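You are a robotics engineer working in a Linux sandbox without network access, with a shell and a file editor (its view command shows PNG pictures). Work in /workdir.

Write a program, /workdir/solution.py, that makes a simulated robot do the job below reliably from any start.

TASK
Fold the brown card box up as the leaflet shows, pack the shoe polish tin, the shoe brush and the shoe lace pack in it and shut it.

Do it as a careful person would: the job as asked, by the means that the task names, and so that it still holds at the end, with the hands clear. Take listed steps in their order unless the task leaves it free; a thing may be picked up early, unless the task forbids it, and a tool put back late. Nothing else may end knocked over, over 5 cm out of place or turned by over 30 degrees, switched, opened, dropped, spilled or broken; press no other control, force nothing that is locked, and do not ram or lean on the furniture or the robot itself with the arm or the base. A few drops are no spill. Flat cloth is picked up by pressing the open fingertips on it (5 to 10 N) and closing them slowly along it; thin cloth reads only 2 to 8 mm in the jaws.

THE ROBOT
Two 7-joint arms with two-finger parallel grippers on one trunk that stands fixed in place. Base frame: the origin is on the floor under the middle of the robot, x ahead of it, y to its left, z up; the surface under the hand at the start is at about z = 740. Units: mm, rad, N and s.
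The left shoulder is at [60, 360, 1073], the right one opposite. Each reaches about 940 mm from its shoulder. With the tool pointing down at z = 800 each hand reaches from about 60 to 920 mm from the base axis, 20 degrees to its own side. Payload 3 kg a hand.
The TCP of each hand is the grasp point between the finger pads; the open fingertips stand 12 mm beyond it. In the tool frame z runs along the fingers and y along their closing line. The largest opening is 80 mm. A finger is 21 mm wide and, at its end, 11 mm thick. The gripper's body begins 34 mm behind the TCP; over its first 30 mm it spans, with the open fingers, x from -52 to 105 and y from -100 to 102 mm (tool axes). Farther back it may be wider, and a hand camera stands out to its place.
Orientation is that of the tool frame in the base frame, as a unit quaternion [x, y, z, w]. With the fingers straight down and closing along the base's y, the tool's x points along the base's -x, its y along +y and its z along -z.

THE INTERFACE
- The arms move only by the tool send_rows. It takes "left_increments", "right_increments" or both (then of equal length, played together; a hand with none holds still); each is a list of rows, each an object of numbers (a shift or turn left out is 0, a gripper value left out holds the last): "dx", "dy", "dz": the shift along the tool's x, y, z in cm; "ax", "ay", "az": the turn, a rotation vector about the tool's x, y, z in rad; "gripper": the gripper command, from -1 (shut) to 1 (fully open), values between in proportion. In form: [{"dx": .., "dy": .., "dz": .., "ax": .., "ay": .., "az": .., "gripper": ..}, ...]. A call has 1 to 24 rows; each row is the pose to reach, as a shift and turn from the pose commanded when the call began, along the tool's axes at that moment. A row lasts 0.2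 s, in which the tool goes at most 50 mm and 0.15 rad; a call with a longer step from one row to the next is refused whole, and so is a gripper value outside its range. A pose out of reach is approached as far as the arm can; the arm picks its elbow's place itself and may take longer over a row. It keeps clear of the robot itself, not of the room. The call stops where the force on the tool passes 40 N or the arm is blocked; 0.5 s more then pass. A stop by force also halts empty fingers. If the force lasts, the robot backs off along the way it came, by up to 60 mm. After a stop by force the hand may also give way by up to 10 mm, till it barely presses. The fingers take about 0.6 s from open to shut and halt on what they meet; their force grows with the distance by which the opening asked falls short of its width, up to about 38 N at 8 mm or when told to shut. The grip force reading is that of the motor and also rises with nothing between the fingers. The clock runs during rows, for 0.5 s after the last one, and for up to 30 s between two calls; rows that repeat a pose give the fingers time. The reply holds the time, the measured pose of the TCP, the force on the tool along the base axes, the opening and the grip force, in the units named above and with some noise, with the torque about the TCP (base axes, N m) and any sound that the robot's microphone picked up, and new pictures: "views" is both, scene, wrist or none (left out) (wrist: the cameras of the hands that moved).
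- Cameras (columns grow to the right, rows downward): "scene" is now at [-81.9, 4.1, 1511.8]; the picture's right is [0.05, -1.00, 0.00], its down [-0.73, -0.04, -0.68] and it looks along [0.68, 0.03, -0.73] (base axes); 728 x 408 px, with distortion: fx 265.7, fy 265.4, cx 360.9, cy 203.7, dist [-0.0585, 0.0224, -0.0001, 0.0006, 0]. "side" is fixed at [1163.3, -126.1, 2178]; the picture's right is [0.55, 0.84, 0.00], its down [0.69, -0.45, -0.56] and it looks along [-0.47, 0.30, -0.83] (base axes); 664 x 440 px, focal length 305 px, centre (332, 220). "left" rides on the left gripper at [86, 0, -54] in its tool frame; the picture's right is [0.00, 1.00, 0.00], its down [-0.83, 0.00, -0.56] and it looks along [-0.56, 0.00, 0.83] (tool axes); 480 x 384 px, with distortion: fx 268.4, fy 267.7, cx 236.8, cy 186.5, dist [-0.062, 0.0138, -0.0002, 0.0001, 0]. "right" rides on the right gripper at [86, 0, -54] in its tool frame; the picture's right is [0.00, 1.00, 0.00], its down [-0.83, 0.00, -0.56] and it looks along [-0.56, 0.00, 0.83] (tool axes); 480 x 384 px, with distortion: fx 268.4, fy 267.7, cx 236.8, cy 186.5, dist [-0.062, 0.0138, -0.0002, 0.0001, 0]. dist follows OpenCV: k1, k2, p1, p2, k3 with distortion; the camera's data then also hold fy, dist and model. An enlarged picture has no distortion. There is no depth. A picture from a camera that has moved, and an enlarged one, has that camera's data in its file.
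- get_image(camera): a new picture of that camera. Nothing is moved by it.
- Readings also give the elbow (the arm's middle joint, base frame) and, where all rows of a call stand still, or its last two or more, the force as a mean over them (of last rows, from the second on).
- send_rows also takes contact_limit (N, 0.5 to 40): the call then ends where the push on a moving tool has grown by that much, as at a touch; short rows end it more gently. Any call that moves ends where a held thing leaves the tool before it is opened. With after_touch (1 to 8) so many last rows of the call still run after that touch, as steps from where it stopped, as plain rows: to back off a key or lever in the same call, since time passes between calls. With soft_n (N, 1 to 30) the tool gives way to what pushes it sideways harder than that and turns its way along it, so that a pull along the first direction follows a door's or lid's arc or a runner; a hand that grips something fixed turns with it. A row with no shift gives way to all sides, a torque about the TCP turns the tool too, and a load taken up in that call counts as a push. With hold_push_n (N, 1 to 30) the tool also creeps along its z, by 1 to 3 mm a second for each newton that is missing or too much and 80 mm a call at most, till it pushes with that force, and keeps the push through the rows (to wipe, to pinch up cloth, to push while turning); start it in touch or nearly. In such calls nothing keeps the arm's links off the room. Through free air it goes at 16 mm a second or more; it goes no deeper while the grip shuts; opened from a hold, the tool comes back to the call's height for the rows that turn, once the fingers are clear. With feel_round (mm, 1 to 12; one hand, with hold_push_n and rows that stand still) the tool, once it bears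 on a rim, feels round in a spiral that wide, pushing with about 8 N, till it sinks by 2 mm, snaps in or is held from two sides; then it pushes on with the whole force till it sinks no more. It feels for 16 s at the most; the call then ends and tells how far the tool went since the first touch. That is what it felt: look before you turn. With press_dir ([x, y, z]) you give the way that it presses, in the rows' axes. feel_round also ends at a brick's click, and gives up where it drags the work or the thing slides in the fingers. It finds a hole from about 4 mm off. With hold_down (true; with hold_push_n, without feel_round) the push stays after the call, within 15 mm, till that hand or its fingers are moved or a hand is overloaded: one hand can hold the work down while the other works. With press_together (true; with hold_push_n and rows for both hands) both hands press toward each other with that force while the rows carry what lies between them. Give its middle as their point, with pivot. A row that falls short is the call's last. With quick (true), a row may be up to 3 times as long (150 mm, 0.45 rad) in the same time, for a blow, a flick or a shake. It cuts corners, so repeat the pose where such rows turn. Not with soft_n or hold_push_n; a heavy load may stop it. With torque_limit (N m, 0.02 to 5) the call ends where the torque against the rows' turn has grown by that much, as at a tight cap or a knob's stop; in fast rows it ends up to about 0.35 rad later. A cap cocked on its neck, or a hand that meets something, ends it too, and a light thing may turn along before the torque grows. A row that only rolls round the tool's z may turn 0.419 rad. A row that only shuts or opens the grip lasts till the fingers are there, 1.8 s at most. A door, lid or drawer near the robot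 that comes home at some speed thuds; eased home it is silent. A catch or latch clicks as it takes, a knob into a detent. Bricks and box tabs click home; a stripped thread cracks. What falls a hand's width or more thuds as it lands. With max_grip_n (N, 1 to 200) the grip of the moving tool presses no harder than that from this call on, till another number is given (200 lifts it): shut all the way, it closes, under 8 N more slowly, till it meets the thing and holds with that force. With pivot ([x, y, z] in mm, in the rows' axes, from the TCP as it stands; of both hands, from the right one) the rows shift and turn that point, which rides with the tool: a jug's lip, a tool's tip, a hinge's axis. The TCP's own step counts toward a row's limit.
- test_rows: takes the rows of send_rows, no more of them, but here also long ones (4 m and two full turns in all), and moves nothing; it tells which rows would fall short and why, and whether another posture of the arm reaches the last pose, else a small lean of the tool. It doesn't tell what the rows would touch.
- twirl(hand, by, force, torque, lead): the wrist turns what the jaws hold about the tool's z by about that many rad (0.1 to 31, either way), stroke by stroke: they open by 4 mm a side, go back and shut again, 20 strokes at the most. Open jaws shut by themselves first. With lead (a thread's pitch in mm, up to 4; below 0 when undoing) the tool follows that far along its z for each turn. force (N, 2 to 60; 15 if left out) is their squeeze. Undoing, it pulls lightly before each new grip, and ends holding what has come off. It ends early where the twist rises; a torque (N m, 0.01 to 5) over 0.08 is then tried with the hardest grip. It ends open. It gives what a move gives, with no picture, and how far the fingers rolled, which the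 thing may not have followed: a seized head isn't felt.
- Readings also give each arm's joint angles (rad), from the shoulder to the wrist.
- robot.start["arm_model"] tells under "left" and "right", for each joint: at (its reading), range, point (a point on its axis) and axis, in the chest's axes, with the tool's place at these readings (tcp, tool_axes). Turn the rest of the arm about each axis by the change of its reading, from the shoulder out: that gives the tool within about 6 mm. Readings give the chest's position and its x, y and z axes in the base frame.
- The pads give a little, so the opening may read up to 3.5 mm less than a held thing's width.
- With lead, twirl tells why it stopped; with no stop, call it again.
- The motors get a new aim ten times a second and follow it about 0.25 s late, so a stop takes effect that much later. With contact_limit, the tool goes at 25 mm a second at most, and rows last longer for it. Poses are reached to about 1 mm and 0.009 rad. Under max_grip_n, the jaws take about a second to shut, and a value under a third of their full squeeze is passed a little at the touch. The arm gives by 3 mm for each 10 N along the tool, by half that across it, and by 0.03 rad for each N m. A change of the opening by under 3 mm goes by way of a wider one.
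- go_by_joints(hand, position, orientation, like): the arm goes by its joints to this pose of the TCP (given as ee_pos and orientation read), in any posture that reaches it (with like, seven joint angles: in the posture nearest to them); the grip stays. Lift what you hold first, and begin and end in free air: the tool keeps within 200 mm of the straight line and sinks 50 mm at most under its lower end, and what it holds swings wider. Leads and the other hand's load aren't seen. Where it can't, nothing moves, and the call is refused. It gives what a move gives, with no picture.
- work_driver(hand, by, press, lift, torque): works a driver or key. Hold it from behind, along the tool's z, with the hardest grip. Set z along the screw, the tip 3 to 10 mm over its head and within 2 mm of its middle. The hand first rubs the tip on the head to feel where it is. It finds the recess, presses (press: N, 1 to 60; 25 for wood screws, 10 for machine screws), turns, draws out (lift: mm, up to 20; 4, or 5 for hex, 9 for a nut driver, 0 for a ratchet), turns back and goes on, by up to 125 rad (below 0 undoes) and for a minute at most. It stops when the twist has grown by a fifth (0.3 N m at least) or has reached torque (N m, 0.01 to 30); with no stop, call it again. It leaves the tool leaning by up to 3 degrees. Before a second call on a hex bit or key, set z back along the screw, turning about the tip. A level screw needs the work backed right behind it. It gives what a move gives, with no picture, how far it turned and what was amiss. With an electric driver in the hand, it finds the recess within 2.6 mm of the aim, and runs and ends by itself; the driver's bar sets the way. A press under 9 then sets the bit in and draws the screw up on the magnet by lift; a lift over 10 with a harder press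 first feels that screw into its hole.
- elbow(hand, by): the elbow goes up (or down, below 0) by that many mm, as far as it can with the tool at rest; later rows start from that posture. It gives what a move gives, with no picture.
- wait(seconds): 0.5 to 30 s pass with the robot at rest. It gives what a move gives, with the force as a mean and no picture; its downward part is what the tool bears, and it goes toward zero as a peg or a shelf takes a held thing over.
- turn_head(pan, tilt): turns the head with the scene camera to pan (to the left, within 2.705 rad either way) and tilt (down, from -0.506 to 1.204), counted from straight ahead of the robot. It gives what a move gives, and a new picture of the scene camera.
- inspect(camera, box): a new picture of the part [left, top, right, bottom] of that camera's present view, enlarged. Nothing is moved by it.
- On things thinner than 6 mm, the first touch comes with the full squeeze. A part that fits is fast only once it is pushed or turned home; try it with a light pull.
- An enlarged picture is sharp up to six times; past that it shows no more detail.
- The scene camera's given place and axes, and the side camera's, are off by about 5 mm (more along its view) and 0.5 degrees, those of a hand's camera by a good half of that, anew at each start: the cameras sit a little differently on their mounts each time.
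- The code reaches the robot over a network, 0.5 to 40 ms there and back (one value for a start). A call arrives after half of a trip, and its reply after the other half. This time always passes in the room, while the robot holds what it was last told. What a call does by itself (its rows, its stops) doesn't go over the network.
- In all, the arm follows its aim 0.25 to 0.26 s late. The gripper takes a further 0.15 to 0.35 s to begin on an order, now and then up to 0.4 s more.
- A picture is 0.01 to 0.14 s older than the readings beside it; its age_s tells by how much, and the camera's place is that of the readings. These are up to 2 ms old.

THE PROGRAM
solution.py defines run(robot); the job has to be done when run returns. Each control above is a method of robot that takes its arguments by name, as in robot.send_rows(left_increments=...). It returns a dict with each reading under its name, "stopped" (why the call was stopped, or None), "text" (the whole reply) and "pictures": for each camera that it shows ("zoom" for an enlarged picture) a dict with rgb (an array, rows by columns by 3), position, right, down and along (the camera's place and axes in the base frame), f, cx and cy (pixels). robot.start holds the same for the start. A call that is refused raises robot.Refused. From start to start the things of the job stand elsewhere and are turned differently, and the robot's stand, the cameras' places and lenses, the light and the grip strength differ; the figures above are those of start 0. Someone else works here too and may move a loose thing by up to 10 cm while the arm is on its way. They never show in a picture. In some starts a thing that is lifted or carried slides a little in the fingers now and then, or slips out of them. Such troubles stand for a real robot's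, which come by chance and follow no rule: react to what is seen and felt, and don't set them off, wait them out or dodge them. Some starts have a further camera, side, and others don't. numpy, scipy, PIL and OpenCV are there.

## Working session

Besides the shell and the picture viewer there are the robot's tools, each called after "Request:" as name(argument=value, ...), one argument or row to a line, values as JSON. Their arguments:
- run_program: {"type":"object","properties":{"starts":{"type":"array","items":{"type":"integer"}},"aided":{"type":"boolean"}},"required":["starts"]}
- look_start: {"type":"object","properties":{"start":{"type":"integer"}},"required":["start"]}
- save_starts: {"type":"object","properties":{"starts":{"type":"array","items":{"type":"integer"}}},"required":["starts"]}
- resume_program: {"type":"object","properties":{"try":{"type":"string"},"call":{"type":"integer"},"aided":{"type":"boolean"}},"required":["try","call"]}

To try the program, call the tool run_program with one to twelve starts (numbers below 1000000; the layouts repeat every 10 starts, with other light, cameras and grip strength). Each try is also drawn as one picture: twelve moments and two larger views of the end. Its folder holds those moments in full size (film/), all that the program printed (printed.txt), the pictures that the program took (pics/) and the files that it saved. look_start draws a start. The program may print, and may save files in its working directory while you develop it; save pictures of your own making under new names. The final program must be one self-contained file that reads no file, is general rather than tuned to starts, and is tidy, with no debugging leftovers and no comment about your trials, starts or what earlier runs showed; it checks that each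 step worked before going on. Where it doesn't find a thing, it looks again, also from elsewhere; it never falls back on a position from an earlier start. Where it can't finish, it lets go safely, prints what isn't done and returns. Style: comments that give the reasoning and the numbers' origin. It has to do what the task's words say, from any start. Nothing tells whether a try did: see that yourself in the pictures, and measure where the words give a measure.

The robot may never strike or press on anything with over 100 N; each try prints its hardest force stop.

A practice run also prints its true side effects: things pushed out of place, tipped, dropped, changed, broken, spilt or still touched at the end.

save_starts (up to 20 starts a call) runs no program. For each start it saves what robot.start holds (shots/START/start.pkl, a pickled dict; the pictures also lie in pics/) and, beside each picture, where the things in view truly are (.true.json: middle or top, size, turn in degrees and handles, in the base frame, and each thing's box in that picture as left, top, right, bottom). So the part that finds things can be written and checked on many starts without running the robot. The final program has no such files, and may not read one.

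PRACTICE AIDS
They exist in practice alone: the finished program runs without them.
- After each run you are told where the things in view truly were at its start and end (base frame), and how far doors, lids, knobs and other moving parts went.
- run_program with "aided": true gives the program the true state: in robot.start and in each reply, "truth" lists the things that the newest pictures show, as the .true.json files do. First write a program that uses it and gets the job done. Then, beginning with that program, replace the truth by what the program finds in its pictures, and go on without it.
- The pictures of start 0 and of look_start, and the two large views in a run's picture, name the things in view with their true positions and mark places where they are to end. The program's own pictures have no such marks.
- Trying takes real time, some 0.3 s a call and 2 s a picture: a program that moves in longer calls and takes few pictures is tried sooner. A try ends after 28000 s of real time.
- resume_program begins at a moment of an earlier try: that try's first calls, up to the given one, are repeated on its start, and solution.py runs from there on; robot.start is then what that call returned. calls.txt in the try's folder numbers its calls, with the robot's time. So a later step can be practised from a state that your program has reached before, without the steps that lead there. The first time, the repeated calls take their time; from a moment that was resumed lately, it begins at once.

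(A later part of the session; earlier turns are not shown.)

Request:
resume_program(
  try="037_start9",
  call=219,
  aided=true,
)

```text
start 9: the program ran to its end; ended at 446 s after 59 calls; force stops 0; side effects: none; picture: runs/040_start9/film.png
truly, at the start (base frame, mm): brown card box middle [613.0, -2.0, 741.0], turned -90.0 degrees; shoe polish tin middle [624.0, 334.0, 749.0], turned -86.0 degrees; brown card box inside top [617.0, -2.0, 742.0], turned -90.0 degrees; shoe brush middle [615.0, -334.0, 751.0], turned -88.0 degrees; shoe lace pack middle [728.0, -262.0, 749.0], turned -78.0 degrees; brown card box right front ear middle [541.0, -101.0, 741.0], turned to -0.0 degrees (shut 90.0, open 0.0); brown card box right inner wall middle [614.0, -165.0, 741.0], turned to -0.0 degrees (shut 90.0, open 0.0); brown card box right wall top middle [614.0, -137.0, 741.0], turned to -0.0 degrees (shut 90.0, open 0.0); brown card box left inner wall middle [613.0, 161.0, 741.0], turned to -0.0 degrees (shut 90.0, open 0.0); brown card box right outer wall middle [613.0, -109.0, 741.0], turned to -0.0 degrees (shut 90.0, open 0.0); brown card box left wall top middle [613.0, 134.0, 741.0], turned to -0.0 degrees (shut 90.0, open 0.0); brown card box left outer wall middle [613.0, 105.0, 741.0], turned to -0.0 degrees (shut 90.0, open 0.0); brown card box left front ear middle [540.0, 97.0, 741.0], turned to -0.0 degrees (shut 90.0, open 0.0); brown card box left back ear middle [686.0, 98.0, 741.0], turned to 0.0 degrees (shut 90.0, open 0.0); brown card box front wall middle [539.0, -2.0, 741.0], turned to 0.0 degrees (shut 90.0, open 0.0); brown card box right back ear middle [686.0, -101.0, 741.0], turned to 0.0 degrees (shut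 90.0, open 0.0)
truly, at the end (base frame, mm): brown card box middle [543.0, 4.0, 741.0], turned -88.0 degrees; shoe polish tin middle [624.0, 334.0, 749.0], turned -86.0 degrees; shoe brush middle [615.0, -334.0, 751.0], turned -88.0 degrees; shoe lace pack middle [728.0, -262.0, 749.0], turned -78.0 degrees; brown card box left wall top middle [540.0, 83.0, 793.0], turned to 90.5 degrees (shut 90.0, open 0.0); brown card box left lid wing middle [542.0, 72.0, 806.0], turned to 102.6 degrees (shut 90.0, open 0.0); brown card box left back ear middle [569.0, 83.0, 767.0], turned to 89.4 degrees (shut 90.0, open 0.0); brown card box left outer wall middle [540.0, 85.0, 767.0], turned to 89.4 degrees (shut 90.0, open 0.0); brown card box left inner wall middle [540.0, 80.0, 768.0], turned to 88.7 degrees (shut 90.0, open 0.0); brown card box left front ear middle [510.0, 81.0, 767.0], turned to 89.4 degrees (shut 90.0, open 0.0); brown card box lid middle [556.0, 4.0, 820.0], turned to 58.8 degrees (shut 90.0, open 0.0); brown card box right wall top middle [546.0, -75.0, 793.0], turned to 88.9 degrees (shut 90.0, open 0.0); brown card box right lid wing middle [547.0, -64.0, 806.0], turned to 103.2 degrees (shut 90.0, open 0.0); brown card box back wall middle [593.0, 6.0, 767.0], turned to 85.8 degrees (shut 90.0, open 0.0); brown card box right outer wall middle [546.0, -77.0, 767.0], turned to 89.4 degrees (shut 90.0, open 0.0); brown card box tuck flap middle [506.0, 2.0, 828.0], turned to 92.9 degrees (shut 90.0, open 0.0)
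truly, parts that move: brown card box right front ear turns from 90 (shut) to 0 (open) degrees: -0 at the start, -0 to 89.4 on the way, 89.4 at the end; brown card box right inner wall turns from 90 (shut) to 0 (open) degrees: -0 at the start, -0 to 90.3 on the way, 90.3 at the end; brown card box right wall top turns from 90 (shut) to 0 (open) degrees: -0 at the start, -0 to 89.1 on the way, 88.9 at the end; brown card box left inner wall turns from 90 (shut) to 0 (open) degrees: -0 at the start, -0 to 88.7 on the way, 88.7 at the end; brown card box right outer wall turns from 90 (shut) to 0 (open) degrees: -0 at the start, -0 to 89.4 on the way, 89.4 at the end; brown card box left wall top turns from 90 (shut) to 0 (open) degrees: -0 at the start, -0 to 90.6 on the way, 90.5 at the end; brown card box left outer wall turns from 90 (shut) to 0 (open) degrees: -0 at the start, -0 to 89.4 on the way, 89.4 at the end; brown card box left front ear turns from 90 (shut) to 0 (open) degrees: -0 at the start, -0 to 89.4 on the way, 89.4 at the end
[221] look box[592, 4, 741] y2 t0 LLidw=-1 LWt=91 LbE=89 LfE=89 LiW=89 LoW=89 RLidw=2 RWt=89 RfE=89 RiW=90 RoW=89
tuck pinch 1.6
wing pinch 3.6
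[230] wpinch box[591, 4, 741] y1 t0 LLidw=-1 Lid=-0 RLidw=172 bW=84 fW=86 tuck=0
[231] bent L [ 55.2  16.4 160.7] F [-0.9  0.9  3. ] gap 1.6
[232] bent box[591, 5, 741] y1 t0 LLidw=-1 Lid=0 RLidw=172 bW=84 fW=86 tuck=40
tuck pinch 8.9
[239] tpinch box[593, 6, 742] y0 t1 LLidw=-1 Lid=1 RLidw=172 bW=84 tuck=157
wing pinch 3.8
[248] wpinch box[590, 6, 742] y2 t0 LLidw=172 Lid=0 RLidw=172 bW=84 tuck=93
[251] rolled box[592, 5, 741] y2 t0 LLidw=172 Lid=18 RLidw=172 bW=86 tuck=93
[254] look box[591, 4, 741] y2 t0 LLidw=103 RLidw=104
[258] corner R [ 23.4   0.1 129.2] F [-0.1 -0.   0.4] gap 28.9
[259] corner box[591, 5, 741] y2 t0 LLidw=103 Lid=18 RLidw=103 bW=86 fW=86 tuck=107
[260] 120 R [  3.6   0.2 119.2] F [0.3 0.3 1.8] gap 29.0
[261] carry box[587, 6, 741] y2 t0 LLidw=103 Lid=30 RLidw=103 bW=86 fW=86 tuck=111
[262] 140 R [-14.9   0.2  98.9] F [ 0.6 -0.2  0.5] gap 28.9
[263] carry box[587, 5, 741] y2 t0 LLidw=103 Lid=49 RLidw=103 bW=86 fW=86 tuck=115
[264] 160 R [-25.8   0.7  71.7] F [0.2 0.  1.3] gap 28.6
[265] carry box[589, 6, 741] y2 t0 LLidw=103 Lid=72 RLidw=103 bW=86 fW=86 tuck=113
[266] flat R [-55.6   0.8  56.8] F [-0.5 -1.4  5.8] gap 69.8
[267] flat box[543, 4, 741] y2 t0 LLidw=103 Lid=86 RLidw=103 bW=86 fW=86 tuck=99
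[268] pressed R [-56.    0.7  54.9] F [-0.8 -0.1  6.7] gap 70.0
[269] pressed box[543, 4, 741] y2 t0 LLidw=103 Lid=90 RLidw=103 bW=86 fW=86 tuck=96
[270] pressed R [-55.6   1.   52.3] F [-0.4  0.1  7.8] gap 69.1
[271] pressed box[543, 4, 741] y2 t0 LLidw=103 Lid=96 RLidw=103 bW=86 fW=86 tuck=94
[272] pressed R [-54.8   1.1  51.8] F [-1.9 -1.4 12.8] gap 68.8
[273] pressed box[543, 4, 741] y2 t0 LLidw=103 Lid=97 RLidw=103 bW=86 fW=86 tuck=94
[275] left box[543, 4, 741] y2 t0 LLidw=103 Lid=59 RLidw=103 bW=86 fW=86 tuck=93
[278] end box[543, 4, 741] y2 t0 LLidw=103 Lid=59 RLidw=103 bW=86
```

```bash
cd /workdir; ls; wc -l dev/v1/*
```

```text
__pycache__
dev
pics
runs
shots
solution.py
start0
  139 dev/v1/a_motion.py
   46 dev/v1/b_blank.py
  403 dev/v1/m_steps.py
   67 dev/v1/y_dev.py
    8 dev/v1/z_run.py
  663 total
```

```bash
cd /workdir; cat dev/v1/a_motion.py dev/v1/b_blank.py
```

```text
import numpy as np
import cv2
from collections import namedtuple
from scipy.spatial.transform import Rotation

SIDE = {'left': 1, 'right': -1}
OTHER = {'left': 'right', 'right': 'left'}
DOWN = np.diag([-1.0, 1.0, -1.0])
TIP = 12.0
CARD = 2.0

Pose = namedtuple('Pose', 'tip yaw lean gap')


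class Failure(Exception):
    pass


def turn(vector):
    return Rotation.from_rotvec(np.asarray(vector, float)).as_matrix()


def sind(a):
    return np.sin(np.radians(a))


def cosd(a):
    return np.cos(np.radians(a))


def axes(pose):
    return turn(np.radians([pose.lean[1], -pose.lean[0], 0])) @ turn([0, 0, np.radians(pose.yaw)]) @ DOWN


def blend(a, b, t):
    gap = b.gap if a.gap is None or b.gap is None else a.gap + (b.gap - a.gap) * t
    return Pose(a.tip + (b.tip - a.tip) * t, a.yaw + (b.yaw - a.yaw) * t, a.lean + (b.lean - a.lean) * t, gap)


def pose_from(hand, tip, frame, gap):
    z = frame[:, 2]
    slant = np.hypot(z[0], z[1])
    lean = np.degrees(np.arctan2(slant, -z[2])) * z[:2] / max(slant, 1e-9)
    flat = turn(np.radians([lean[1], -lean[0], 0])).T @ frame @ DOWN
    yaw = np.degrees(np.arctan2(flat[1, 0], flat[0, 0]))
    middle = -50.0 * SIDE[hand]
    return Pose(np.asarray(tip, float), (yaw - middle + 180) % 360 - 180 + middle, lean, gap)


class Arms:
    def __init__(self, robot):
        self.robot = robot
        self.reply = robot.start
        self.aim = {hand: self.measured(hand, self.gap(hand)) for hand in SIDE}

    def measured(self, hand, gap=None):
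        frame = Rotation.from_quat(self.reply[hand + '_orientation']).as_matrix()
        return pose_from(hand, np.array(self.reply[hand + '_ee_pos']) + TIP * frame[:, 2], frame, gap)

    def gap(self, hand):
        return float(self.reply[hand + '_finger_gap'])

    def force(self, hand):
        return np.array(self.reply.get(hand + '_mean force', self.reply[hand + '_contact_force']), float)

    def rows(self, hand, poses):
        frame = axes(self.aim[hand])
        origin = self.aim[hand].tip - TIP * frame[:, 2]
        rows = []
        for pose in poses:
            goal = axes(pose)
            shift = frame.T @ (pose.tip - TIP * goal[:, 2] - origin) / 10
            spin = Rotation.from_matrix(frame.T @ goal).as_rotvec()
            row = dict(zip(('dx', 'dy', 'dz', 'ax', 'ay', 'az'), map(float, np.r_[shift, spin])))
            if pose.gap is not None:
                row['gripper'] = float(np.clip(pose.gap / 40 - 1, -1, 1))
            rows.append(row)
        return rows

    def steps(self, a, b, step):
        spin = Rotation.from_matrix(axes(a).T @ axes(b)).magnitude()
        spin = max(spin, np.radians(np.hypot(abs(b.yaw - a.yaw), np.linalg.norm(b.lean - a.lean))))
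        return int(max(1, np.ceil(np.linalg.norm(b.tip - a.tip) / step), np.ceil(spin / 0.135)))

    def move(self, step=40.0, **given):
        ways = {hand: given.pop(hand) for hand in SIDE if hand in given}
        ways = {hand: [way] if isinstance(way, Pose) else list(way) for hand, way in ways.items()}
        legs = max(len(way) for way in ways.values())
        paths = {hand: [] for hand in ways}
        at = {hand: self.aim[hand] for hand in ways}
        for leg in range(legs):
            goal = {hand: way[min(leg, len(way) - 1)] for hand, way in ways.items()}
            count = max(self.steps(at[hand], goal[hand], step) for hand in ways)
            for hand in ways:
                paths[hand] += [blend(at[hand], goal[hand], (k + 1) / count) for k in range(count)]
            at = goal
        total = len(next(iter(paths.values())))
        for first in range(0, total, 24):
            part = {hand: path[first:first + 24] for hand, path in paths.items()}
            options = dict(given)
            if first + 24 < total:
                options.pop('views', None)
            self.reply = self.robot.send_rows(**{hand + '_increments': self.rows(hand, poses) for hand, poses in part.items()}, **options)
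            if self.reply['stopped'] or 'out of reach' in self.reply['text']:
                for hand in SIDE if self.reply['stopped'] else part:
                    self.aim[hand] = self.measured(hand, self.aim[hand].gap)
                return False
            for hand, poses in part.items():
                gap = self.aim[hand].gap if poses[-1].gap is None else poses[-1].gap
                self.aim[hand] = poses[-1]._replace(gap=gap)
        return True

    def grip(self, hand, gap, **options):
        pose = self.aim[hand]._replace(gap=gap)
        self.reply = self.robot.send_rows(**{hand + '_increments': self.rows(hand, [pose])}, **options)
        self.aim[hand] = pose
        return self.gap(hand)

    def raised(self, hand, by, gap=None):
        pose = self.aim[hand]
        return pose._replace(tip=pose.tip + [0, 0, by], gap=pose.gap if gap is None else gap)


class Box:
    def __init__(self, origin, yaw, angles=None):
        self.origin, self.yaw, self.angles = np.array(origin, float), float(yaw), angles or {}
        self.frame = turn([0, 0, np.radians(yaw)])

    def point(self, u, v, h=0.0):
        return self.origin + self.frame @ [u, v, h]

    def pose(self, u, v, h, yaw=0.0, lean=(0.0, 0.0), gap=None):
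        return Pose(self.point(u, v, h), self.yaw + yaw, self.frame[:2, :2] @ np.array(lean, float), gap)

    def rolled(self, hand, pose, v, degrees):
        spin = turn(self.frame[:, 0] * np.radians(degrees))
        pivot = self.point(0, v, 0)
        return pose_from(hand, pivot + spin @ (pose.tip - pivot), spin @ axes(pose), pose.gap)



def mirrored(half):
    return half + [(u, -v) for u, v in reversed(half)]


def strip(u0, u1, v0, v1):
    return [(u0, v0), (u1, v0), (u1, v1), (u0, v1)]


def blank_panels():
    """name: (parent, a point of its crease, the crease's axis, outline), all on the flat blank"""
    panels = {
        'base': (None, None, None, strip(-49, 49, -81, 81)),
        'front': ('base', (-48.5, 0), (0, 1), mirrored([(-48.5, 79), (-100.5, 79), (-100.5, 10.5), (-93, 7.4), (-90, 0.1)])),
        'back': ('base', (48.5, 0), (0, -1), strip(48.5, 101, -79, 79)),
        'lid': ('back', (101, 0), (0, -1), strip(101, 196, -73, 73)),
        'tuck': ('lid', (196, 0), (0, -1), mirrored([(196, 69), (226, 69), (236, 64), (240, 55)])),
    }
    ear = [(51, 79), (51, 119), (55, 123), (83.5, 123), (98, 98), (99.5, 79)]
    wing = [(103, 73), (107, 86), (117, 98), (129, 108), (144, 117), (176, 117), (191, 73)]
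    for side, s in SIDE.items():
        def add(name, parent, v, outline):
            panels[side + ' ' + name] = (parent, (0, v * s), (s, 0), [(a, b * s) for a, b in outline])
        add('front ear', 'front', 79, [(-u, v) for u, v in ear])
        add('back ear', 'back', 79, ear)
        add('outer', 'base', 81, strip(-49.5, 49.5, 81, 133))
        add('top', side + ' outer', 133, strip(-47, 47, 133, 138))
        add('inner', side + ' top', 138, [(-46, 138), (46, 138), (43, 188.5), (8.5, 188.5), (8.5, 190), (-8.5, 190), (-8.5, 188.5), (-43, 188.5)])
        add('wing', 'lid', 73, wing)
    return panels


PANELS = blank_panels()


def folded(angles):
    """name: (turn, shift) that takes each panel's middle plane from the flat blank to its folded place"""
    placed = {'base': (np.eye(3), np.array([0, 0, CARD / 2]))}
    for name, (parent, point, axis, _) in PANELS.items():
        if parent:
            spin, shift = placed[parent]
            fold = turn(np.radians(angles.get(name, 0.0)) * np.array([*axis, 0.0]))
            point = np.array([*point, 0.0])
            placed[name] = (spin @ fold, shift + spin @ (point - fold @ point))
    return placed
```

```bash
cd /workdir; cat dev/v1/m_steps.py
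```

```text
def drag(a, box, goal):
    """both hands press on the side flaps and slide the blank"""
    def at(b, hand, h):
        return b.pose(0, 150 * SIDE[hand], h, yaw=-b.yaw, gap=0)
    a.move(**{h: at(box, h, 60) for h in SIDE})
    a.move(**{h: at(box, h, 6) for h in SIDE})
    a.move(step=4, **{h: at(box, h, -1.5) for h in SIDE})
    for h in SIDE: show(a, h, 'press')
    way = [Box(box.origin + (goal.origin - box.origin) * t, box.yaw + (goal.yaw - box.yaw) * t) for t in (0.25, 0.5, 0.75, 1)]
    a.move(step=5, **{h: [at(b, h, -1.5) for b in way] for h in SIDE})
    for h in SIDE: show(a, h, 'dragged')
    a.move(**{h: at(goal, h, 70) for h in SIDE})


PITCH = 36.0


def under_edge(box, crease, length, angle):
    """finger under the front edge of whatever turns about the crease at u"""
    edge = np.array([crease, 0.0]) + length * np.array([-cosd(angle), sind(angle)])
    slope = max(90 - PITCH, angle)
    u, h = edge + 16 * np.array([cosd(slope), -sind(slope)]) - 10.5 * np.array([cosd(PITCH), sind(PITCH)])
    return box.pose(u, -66, h, 0, (PITCH, 0), 0)


def push_front(box, theta, r=38):
    """finger pose that holds the front wall at theta, touching it r from the crease"""
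    d = np.array([-cosd(theta), sind(theta)]); n = np.array([sind(theta), cosd(theta)])
    e = np.array([cosd(PITCH), sind(PITCH)])
    touch = np.array([-48.5, 1.0]) + r * d - 1.0 * n
    u, h = touch - 10.5 * e * np.clip(sind(theta + PITCH) * 4, -1, 1)
    return box.pose(u, -66, h, 0, (PITCH, 0), 0)


def raise_front(a, box):
    back = lambda h: box.pose(68, 36, h, -180, (-20, 0), 56)
    hold = lambda h: box.pose(14, 44, h, -180, (-14, 0), 44)
    clear = box.pose(-116, -66, -24, 0, (PITCH, 0), 0)
    a.move(left=back(70), right=box.pose(-116, -120, 60, 0, (15, 0), 0))
    a.move(left=back(12), right=clear)
    a.move(step=5, left=back(-2.5))
    show(a, 'left', 'back', box)
    a.move(step=15, right=[under_edge(box, 48.5, 149, t) for t in (-2, 10, 25, 40, 56)])
    a.reply = a.robot.wait(seconds=2.5)
    show(a, 'right', 'pre', box); snap(a, 'pre')
    away = under_edge(box, 48.5, 149, 20)
    a.move(step=20, right=[under_edge(box, 48.5, 149, t) for t in (42, 30, 20)] + [away._replace(tip=away.tip + box.frame @ [-35, 0, -5]), clear._replace(tip=clear.tip + box.frame @ [-15, 0, 0])])
    snap(a, 'pre_rest')
    a.move(step=20, left=[back(45), hold(45), hold(25)])
    snap(a, 'free')
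    a.move(step=6, left=hold(-3.5))
    show(a, 'left', 'hold', box); snap(a, 'hold')
    a.move(step=8, right=[clear] + [under_edge(box, -48.5, 52, t) for t in (0, 20, 40, 55)] + [push_front(box, t) for t in (75, 90, 105, 122)])
    snap(a, 'f122')
    for t in (134, 137, 140, 143, 146):
        a.move(step=5, right=[push_front(box, t)] * 3)
        show(a, 'right', t, box)
        if np.linalg.norm(a.force('right')) > 3: break
    a.reply = a.robot.wait(seconds=3)
    show(a, 'right', 'over', box); snap(a, 'fover')
    a.move(step=12, right=[push_front(box, t, 40) for t in (120, 100, 65)])
    a.move(right=[box.pose(-90, -150, 100, -30, (10, 10), 0)])


def flap_hold(box, hand, h):
    s = SIDE[hand]
    return box.pose(0, 172 * s, h, -90 * s, (0, -10 * s), 64)


def push_back(box, theta, s=-1):
    d = np.array([cosd(theta), sind(theta)]); n = np.array([-sind(theta), cosd(theta)])
    lean = np.interp(theta, (20, 40), (48, 60))
    v = np.interp(theta, (20, 40), (-99, -92))
    ramp = 10.5 * sind(lean) + (117 + v + 10.5 * cosd(lean)) * cosd(lean) / sind(lean)
    reach = 11.5 * sind(theta) + max(ramp * cosd(theta), -9 * cosd(theta)) + 1
    u, h = np.array([48.5, 1.0]) + np.interp(theta, (20, 80, 140), (116, 98, 86)) * d - reach * n
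    return box.pose(u, -v * s, max(h, 11.5), 90 * s, (0, -lean * s), 0)


def press(a, hand, touch, depth=6.5):
    """lands slowly at the pose where the fingertips just touch, then presses depth deeper"""
    at = lambda dz: touch._replace(tip=touch.tip + [0, 0, dz])
    a.move(step=12, **{hand: at(4)})
    for attempt in range(3):
        a.move(step=2, **{hand: at(-depth)})
        if a.force(hand)[2] > 1.3 * depth and not a.reply['stopped']:
            break
    show(a, hand, 'press')


def raise_back(a, box):
    hold = lambda h: box.pose(-14, 20, h, 0, (0, 0), 50)
    under = push_back(box, 17)
    aside = under._replace(tip=under.tip + box.frame @ [0, -42, 0])
    a.move(right=[box.pose(60, -175, 90, -90, (0, 45), 0), aside._replace(tip=aside.tip + [0, 0, 22])])
    a.move(step=6, right=aside)
    a.move(step=15, right=under)
    a.move(left=[a.raised('left', 85), hold(85), hold(25)])
    press(a, 'left', hold(2))
    a.move(step=12, right=[push_back(box, t) for t in (25, 35, 50, 65, 78)])
    a.reply = a.robot.wait(seconds=1.5)
    a.move(step=20, right=[push_back(box, t) for t in (60, 45, 33)])
    a.move(left=[hold(75), flap_hold(box, 'left', 75)])
    finish_back(a, box)


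def lead_back(box, theta, gap=80, s=-1):
    """open hand astride the right wing, the rear pad holding the lid at theta"""
    d = np.array([cosd(theta), sind(theta)]); n = np.array([-sind(theta), cosd(theta)])
    lean = np.interp(theta, (35, 60), (60, 72))
    v = np.interp(theta, (35, 60), (-97, -90))
    ramp = 10.5 * sind(lean) + (117 + v + 10.5 * cosd(lean)) * cosd(lean) / sind(lean)
    u, h = np.array([48.5, 1.0]) + np.interp(theta, (20, 80, 140), (116, 104, 98)) * d - n
    return box.pose(u - gap / 2, -v * s, h - np.interp(theta, (75, 105), (ramp, -10)), 90 * s, (0, -lean * s), gap)


def aside(box, pose, dv):
    return pose._replace(tip=pose.tip + box.frame @ [0, dv, 0])


def finish_back(a, box):
    a.move(right=aside(box, a.aim['right'], -45))
    a.move(right=aside(box, lead_back(box, 32), -45))
    a.grip('right', 80)
    press(a, 'left', flap_hold(box, 'left', 3.8), 8)
    expect(bW=(38, 45, 60, 75, 90, 105, 120))
    a.move(step=15, right=[lead_back(box, t) for t in (32, 45, 60, 75, 90, 105, 120)])
    show(a, 'right', '120', box); snap(a, 'b120')
    expect(bW=(132, 140))
    a.move(step=15, right=[lead_back(box, t) for t in (132, 143)])
    show(a, 'right', '143', box); snap(a, 'b143')
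    a.move(step=15, right=[lead_back(box, t) for t in (148,)])
    a.reply = a.robot.wait(seconds=7)
    show(a, 'right', '148', box); snap(a, 'b148'); wsnap(a, 'b148', 'right')
    expect(bW=(130, 115, 100, 90, 81))
    a.move(step=20, right=[lead_back(box, t) for t in (130, 115, 100, 90, 75)])
    a.move(right=aside(box, a.aim['right'], -70))


def fold_ears(a, box, hand):
    s, other = SIDE[hand], OTHER[hand]
    def at(u, v, gap, h=12, lean=42):
        return box.pose(u, v * s, h, 90 * s, (0, -lean * s), gap)
    def post(u, v, h=15, lean=0):
        return box.pose(u, v * s, h, 0, (lean, 0), 0)
    a.move(**{hand: at(28, 170, 80, 70), other: flap_hold(box, other, 60)})
    a.move(**{hand: at(28, 145, 80, 32), other: flap_hold(box, other, 20)})
    press(a, other, flap_hold(box, other, 3.8), 8)
    a.move(step=8, **{hand: at(28, 120, 80)})
    expect(hand, sbE=[15])
    a.grip(hand, 30)
    expect(hand, sbE=[42, 70, 90])
    a.move(step=8, **{hand: [at(12, 108, 30), at(4, 96, 30, 16, 52)] + [at(4, 86, 30, 23, 60)] * 5})
    expect(hand, sbE=[47])
    a.move(step=25, **{hand: [at(0, 125, 30, 26, 56), at(0, 150, 30, 30), at(-76, 150, 0, 30)]})
    expect(hand, sfE=[0, 25, 50, 72])
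    a.move(step=8, **{hand: [at(-76, 120, 0), at(-48, 118, 0), at(-33, 108, 0), at(-25, 96, 0, 14, 48)] + [at(-25, 96, 0, 14, 48)] * 3})
    show(a, hand, 'hook', box); snap(a, 'hook')
    expect(hand, sfE=[36])
    a.move(step=25, **{hand: [at(-42, 128, 0, 18), at(-68, 165, 0, 55, 20), post(-68, 165, 55, 10), post(20, 155, 45, 16)]})
    a.move(step=12, **{hand: [post(20, 132, 15, 16)]})
    expect(hand, sbE=[50, 70, 100, 125, 150])
    a.move(step=8, **{hand: [post(20, 120, 15, 16), post(9, 102, 15, 16), post(8, 82, 15, 16), post(13, 66, 15, 16), post(23, 56, 15, 16)]})
    a.reply = a.robot.wait(seconds=2.5)
    show(a, hand, 'bover', box); snap(a, 'bover')
    expect(hand, sbE=[120, 83])
    a.move(step=15, **{hand: [post(10, 70, 15, 16), post(6, 112, 17, 16)]})
    a.move(step=20, **{hand: [post(0, 148, 20), post(-32, 148)]})
    expect(hand, sfE=[36, 52, 82, 105, 125, 150])
    a.move(step=8, **{hand: [post(-36, 126), post(-25, 112), post(-14, 94), post(-12, 76), post(-15, 66), post(-24, 56)]})
    a.reply = a.robot.wait(seconds=2.5)
    show(a, hand, 'fover', box); snap(a, 'fover')
    expect(hand, sfE=[120, 83])
    a.move(step=15, **{hand: [post(-12, 70), post(-10, 112)]})
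    a.move(**{hand: post(-10, 170, 70), other: flap_hold(box, other, 60)})


def front_pinch(box, hand, angle, r, gap, lean=28):
    """fingers astride the front wall standing at angle, tips r from its crease"""
    s = SIDE[hand]
    upright = box.pose(-48.5, 52 * s, 1 + r, -90 * s, (0, -lean * s), gap)
    spin = turn(box.frame[:, 1] * np.radians(angle - 90))
    pivot = box.point(-48.5, 0, 1)
    return pose_from(hand, pivot + spin @ (upright.tip - pivot), spin @ axes(upright), gap)


def pitched(box, hand, pose, u, h, degrees):
    spin = turn(box.frame[:, 1] * np.radians(degrees))
    pivot = box.point(u, 0, h)
    return pose_from(hand, pivot + spin @ (pose.tip - pivot), spin @ axes(pose), pose.gap)


def wing_pinch(box, hand, angle, out, gap, lean=66):
    s = SIDE[hand]
    return pitched(box, hand, box.pose(48.5, (82 + out) * s, 110, 90 * s, (0, -lean * s), gap), 48.5, 1, 90 - angle)


def roll_in(a, box, hand, u=-7):
    s = SIDE[hand]
    def fork(w, h, tilt, gap):
        """fingers along v, the inner pad's tip corner at w inside the side crease"""
        w, h = np.array([w, h]) - gap / 2 * np.array([cosd(tilt), sind(tilt)])
        return box.pose(u, (81 - w) * s, h, 0, (0, -tilt * s), gap)
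    a.move(**{hand: [box.pose(-10, 215 * s, 60, 45 * s, (0, -35 * s), 34), fork(-115, 62, 27, 34)]})
    expect(hand, soW=[45, 60, 83])
    a.move(step=14, **{hand: [fork(-72, 60, 27, 34), fork(-42, 76, 27, 34), fork(-12, 84, 25, 34)]})
    snap(a, 't0')
    expect(hand, soW=[90], sWt=[20, 46], siW=[10, 15])
    a.move(step=8, **{hand: [fork(10, 80, 25, 34), fork(23, 68, 25, 34)]})
    expect(hand, sWt=[65], siW=[23])
    a.move(step=6, **{hand: [fork(28, 56, 25, 34)]})
    show(a, hand, 't90', box); snap(a, 't90')
    expect(hand, sWt=[75], siW=[35, 65])
    a.move(step=6, **{hand: [fork(30, 43, 15, 34), fork(31, 26, 0, 34)]})
    show(a, hand, 't130', box); snap(a, 't130')
    a.move(step=3, **{hand: [fork(28, 26, 0, 34)]})
    a.grip(hand, 22)
    expect(hand, sWt=[80], siW=[75, 85])
    a.move(step=5, **{hand: [fork(19, 24, 0, 22), fork(18, 13, 0, 22)]})
    show(a, hand, 't160', box); snap(a, 't160')
    a.move(step=3, **{hand: [fork(13.5, 13, 0, 22)]})
    a.grip(hand, 4)
    show(a, hand, 'shut', box); snap(a, 'shut')
    a.move(step=1.5, **{hand: [fork(13.5, -3, 0, 4)] * 3})
    for attempt in range(12):
        show(a, hand, 'down %s' % a.reply.get('heard'), box)
        if a.reply.get('heard'):
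            break
        more = np.clip((28 - a.force(hand)[2]) / 2.2, -2, 3)
        a.move(step=1, **{hand: [a.raised(hand, -more)] * 15})
    snap(a, 'click')
    a.grip(hand, 40); snap(a, 'open')
    a.move(**{hand: [box.pose(u, 79 * s, 75, 0, (0, 0), 40), box.pose(-75, 180 * s, 90, 0, (0, 0), 40)]})


def raise_side(a, box, hand, first):
    s, other = SIDE[hand], OTHER[hand]
    def scoop(alpha, r, lean):
        """side posture, the upper tip corner on the flap's outside r from the side crease"""
        w, h = np.array([-r * cosd(alpha) - sind(alpha), 1 + r * sind(alpha) - cosd(alpha)]) - 10.5 * np.array([cosd(lean), sind(lean)])
        return box.pose(-22, (81 - w) * s, h, 90 * s, (0, -lean * s), 0)
    def low(v, h):
        return box.pose(-22, v * s, h, 90 * s, (0, -36 * s), 0)
    front = 80 if first else 86
    if first:
        behind = lead_back(box, 64, 80, s)
        a.move(**{other: front_pinch(box, other, 76, 90, 36), hand: [box.pose(-68, 190 * s, 70, 0, (0, 0), 80), box.pose(-68, 190 * s, 70, 90 * s, (0, -40 * s), 80), aside(box, behind, 70 * s)]})
        a.move(step=15, **{other: front_pinch(box, other, 76, 35, 36), hand: behind})
        print('pinch', a.grip(other, 0))
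        expect(bW=[80, 91, 91, 91, 80], fW=[80])
        a.move(step=10, **{other: front_pinch(box, other, 80, 35, 0), hand: [lead_back(box, t, 80, s) for t in (80, 97, 97, 97, 72)]})
        a.move(**{hand: [aside(box, a.aim[hand], 70 * s), low(210, 60)]})
    else:
        a.grip(hand, 30)
        a.move(**{hand: [front_pinch(box, hand, 86, 75, 30), box.pose(-68, 190 * s, 80, -90 * s, (0, -10 * s), 30), box.pose(-68, 210 * s, 70, 90 * s, (0, -36 * s), 0), low(210, 60)],
                  other: [a.aim[other], box.pose(-75, -180 * s, 90, 90 * s, (0, 20 * s), 36), front_pinch(box, other, 86, 90, 36)]})
        a.move(step=15, **{other: front_pinch(box, other, 86, 35, 36)})
        print('pinch', a.grip(other, 0))
    a.move(step=15, **{hand: low(210, 13)})
    held = front_pinch(box, other, front, 35, 0)
    a.move(step=5, **{other: [box.rolled(other, held, -81 * s, t * s) for t in (4, 8)]})
    a.move(step=12, **{hand: low(172, 13)})
    a.move(step=8, **{other: [box.rolled(other, held, -81 * s, 4 * s), held], hand: [low(172, 18), scoop(15, 86, 42)]})
    snap(a, 'under')
    expect(hand, soW=[30, 45, 60, 75, 90], sfE=90, sbE=90)
    a.move(step=10, **{hand: [scoop(30, 80, 52), scoop(45, 72, 58), scoop(60, 60, 60), scoop(75, 42, 60), scoop(90, 32, 61)]})
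    expect(fW=[86])
    a.move(step=5, **{other: front_pinch(box, other, 86, 35, 0)})
    a.reply = a.robot.wait(seconds=1)
    show(a, hand, 'up', box); snap(a, 'up')
    expect(hand, soW=[70, 48, 45])
    a.move(step=20, **{hand: [scoop(70, 44, 60), scoop(48, 70, 60), box.pose(-22, 190 * s, 45, 90 * s, (0, -55 * s), 0)]})


def put_in(a, box, hand, thing, width, u, v):
    s = SIDE[hand]
    (x, y), yaw = thing
    yaw = (yaw + 90 + 60 * s) % 180 - 90 - 60 * s
    x, y = np.array([x, y]) + (-6 - u) * np.array([cosd(yaw), sind(yaw)])
    def over(h, gap):
        return Pose(np.array([x, y, box.origin[2] + h]), yaw, np.zeros(2), gap)
    gate = lambda gap: box.pose(-45, 230 * s, 75, 0, (0, 0), gap)
    a.move(**{hand: [gate(width + 20), over(75, width + 20)]})
    a.move(step=15, **{hand: [over(30, width + 20), over(7.5, width + 20)]})
    print('grip', a.grip(hand, 0, max_grip_n=20))
    a.move(step=25, **{hand: [over(75, 0), gate(0), box.pose(-6, v, 75, 0, (0, 0), 0)]})
    a.move(step=12, **{hand: [box.pose(-6, v, 18, 0, (0, 0), 0)]})
    a.move(step=3, **{hand: [box.pose(-6, v, 9.5, 0, (0, 0), 0)]})
    show(a, hand, 'down', box)
    a.grip(hand, width + 5, max_grip_n=200)
    a.move(step=20, **{hand: box.pose(-6, v, 75, 0, (0, 0), width + 5)})
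    snap(a, 'put')


def make_room(a, box, hand):
    at = lambda h, gap: box.pose(-4, -1.5, h, 0, (0, 0), gap)
    a.move(**{hand: [at(75, 0)] * 3})
    a.move(step=12, **{hand: at(10, 0)})
    a.move(**{hand: [at(10, g) for g in np.linspace(6, 60, 10)]})
    a.move(**{hand: [at(10, 50)] * 2 + [at(75, 50), box.pose(-45, 230 * SIDE[hand], 75, 0, (0, 0), 50)]})
    snap(a, 'room')


HINGE = np.array([54.0, 53.2])


def on_lid(box, hand, theta, along, ahead, v, yaw, lean, gap):
    s = SIDE[hand]
    upright = box.pose(HINGE[0] - ahead, v * s, HINGE[1] + along, yaw * s, (0, -lean * s), gap)
    return pitched(box, hand, upright, *HINGE, 90 - theta)


def at_wing(box, hand, theta, along, pad, v, gap):
    return on_lid(box, hand, theta, along, pad - gap / 2, v, 90, 72, gap)


def fold_wing(a, box, hand, along):
    s = SIDE[hand]
    def at(along, pad, out, gap):
        return at_wing(box, hand, 84, along, pad, 73 + out, gap)
    a.move(**{hand: [box.pose(-45, 230 * s, 100, 90 * s, (0, -30 * s), 80), at(60, -22, 92, 80)]})
    a.move(step=20, **{hand: at(60, -20, 29, 80)})
    expect(hand, sw=[24, 54, 82, 110, 136])
    a.move(step=8, **{hand: [at(60, 2, 28, 80), at(60, 16, 20, 80), at(60, 24, 6, 80), at(along, 24, -9, 80), at(along, 20, -19, 80)]})
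    expect(hand, sw=[136, 172])
    a.move(step=5, **{hand: [at(along, 20, -19, 24), at(along, 5, -19, 6)]})
    print('wing pinch', a.grip(hand, 0)); snap(a, 'wpinch')


def leave_wings(a, box, alongs):
    angles = (100, 112, 125, 125, 125, 125, 125, 125, 125, 115, 104)
    expect(Lid=[t - 84 for t in angles])
    a.move(step=8, **{hand: [at_wing(box, hand, t, along, 2, 54, 0) for t in angles] for hand, along in alongs.items()})
    snap(a, 'rolled')
    expect(Lw=[103], Rw=[103])
    a.move(step=3, **{hand: at_wing(box, hand, 104, along, 52, 56, 80) for hand, along in alongs.items()})
    a.move(step=25, **{hand: at_wing(box, hand, 104, 64, 52, 160, 80) for hand in alongs})


def fold_tuck(a, box, hand):
    def at(pad, out, gap):
        return on_lid(box, hand, 84, 95 + out, pad - gap / 2, 15, -90, 0, gap)
    corner = HINGE + 95 * np.array([cosd(84), sind(84)])
    held = at(0, 15, 0)
    expect(tuck=[20, 40, 60, 60, 40])
    a.move(step=10, **{hand: [pitched(box, hand, held, *corner, -t) for t in (20, 40, 60, 60, 40)]})
    show(a, hand, 'bent', box); snap(a, 'bent')
    a.grip(hand, 20)
    expect(tuck=[33])
    a.move(**{hand: [pitched(box, hand, at(10, 55, 20), *corner, -35), at(14, 58, 80)]})
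    expect(tuck=[54, 82, 110, 136])
    a.move(step=8, **{hand: [at(16, 20, 80), at(24, 6, 80), at(24, -9, 80), at(20, -19, 80)]})
    expect(tuck=[136, 172])
    a.move(step=5, **{hand: [at(20, -19, 24), at(5, -19, 6)]})
    print('tuck pinch', a.grip(hand, 0))
    a.reply = a.robot.wait(seconds=5); snap(a, 'tpinch')
    a.grip(hand, 36)
    expect(tuck=[110, 103])
    a.move(step=15, **{hand: [at(24, -9, 36), at(24, 40, 36)]})


def shut(a, box):
    ray = lambda angle: np.array([cosd(angle), sind(angle)])
    top = lambda along, gap: on_lid(box, 'left', 84, along, 0, 15, -90, 0, gap)
    a.move(left=[box.pose(-45, 200, 170, 0, (0, 0), 50), box.pose(0, 160, 215, -90, (0, 0), 50), top(160, 50)])
    a.move(step=20, left=top(110, 50))
    print('tuck pinch', a.grip('left', 0))
    fold_wing(a, box, 'right', 37)
    fold_tuck(a, box, 'left')
    a.move(left=[box.pose(0, 160, 190, -90, (0, 0), 80), box.pose(-45, 230, 150, 0, (0, 0), 80)])
    fold_wing(a, box, 'left', 62)
    a.reply = a.robot.wait(seconds=4)
    leave_wings(a, box, {'left': 62, 'right': 37})


def close_lid(a, box, hand):
    s = SIDE[hand]
    ray = lambda angle: np.array([cosd(angle), sind(angle)])
    def on_top(theta, r, pitch, gap, back=0):
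        u, h = HINGE + r * ray(theta) + ray(theta - 90) - gap / 2 * ray(pitch) + back * ray(pitch + 90)
        return box.pose(u, 0, h, -90 * s, (pitch, 0), gap)
    a.move(**{hand: [box.pose(-20, 200 * s, 170, 0, (0, 0), 56), box.pose(20, 150 * s, 200, -90 * s, (0, 0), 56), on_top(103, 73, -12, 56, 45)]})
    a.move(step=10, **{hand: on_top(103, 73, -15, 56)})
    expect(tuck=[108])
    a.move(step=3, **{hand: [on_top(104, 73, -18, 29)] * 3})
    show(a, hand, 'corner', box); snap(a, 'corner')
    for t in (120, 140, 160):
        expect(Lid=[t - 84])
        a.move(step=6, **{hand: on_top(t, 73, t - 126, 29)})
        show(a, hand, t, box); snap(a, 'carry')
    expect(Lid=[76, 76, 86, 96], tuck=[92, 92, 92, 90])
    a.move(step=4, **{hand: [on_top(160, 73, 20, 44), on_top(160, 73, 5, 70), on_top(170, 74, 0, 70), on_top(180, 75, 0, 70)]})
    show(a, hand, 'flat', box); snap(a, 'flat')
    for k in range(4):
        a.move(step=1, **{hand: [a.raised(hand, -3)] * 8})
        show(a, hand, 'pressed', box); snap(a, 'pressed')
        if a.force(hand)[2] > 8: break
    a.move(step=10, **{hand: a.raised(hand, 50)})
    snap(a, 'left')
    a.move(**{hand: box.pose(-20, 230 * s, 150, -45 * s, (0, 0), 70)})
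    a.reply = a.robot.wait(seconds=10)
    snap(a, 'end')
```

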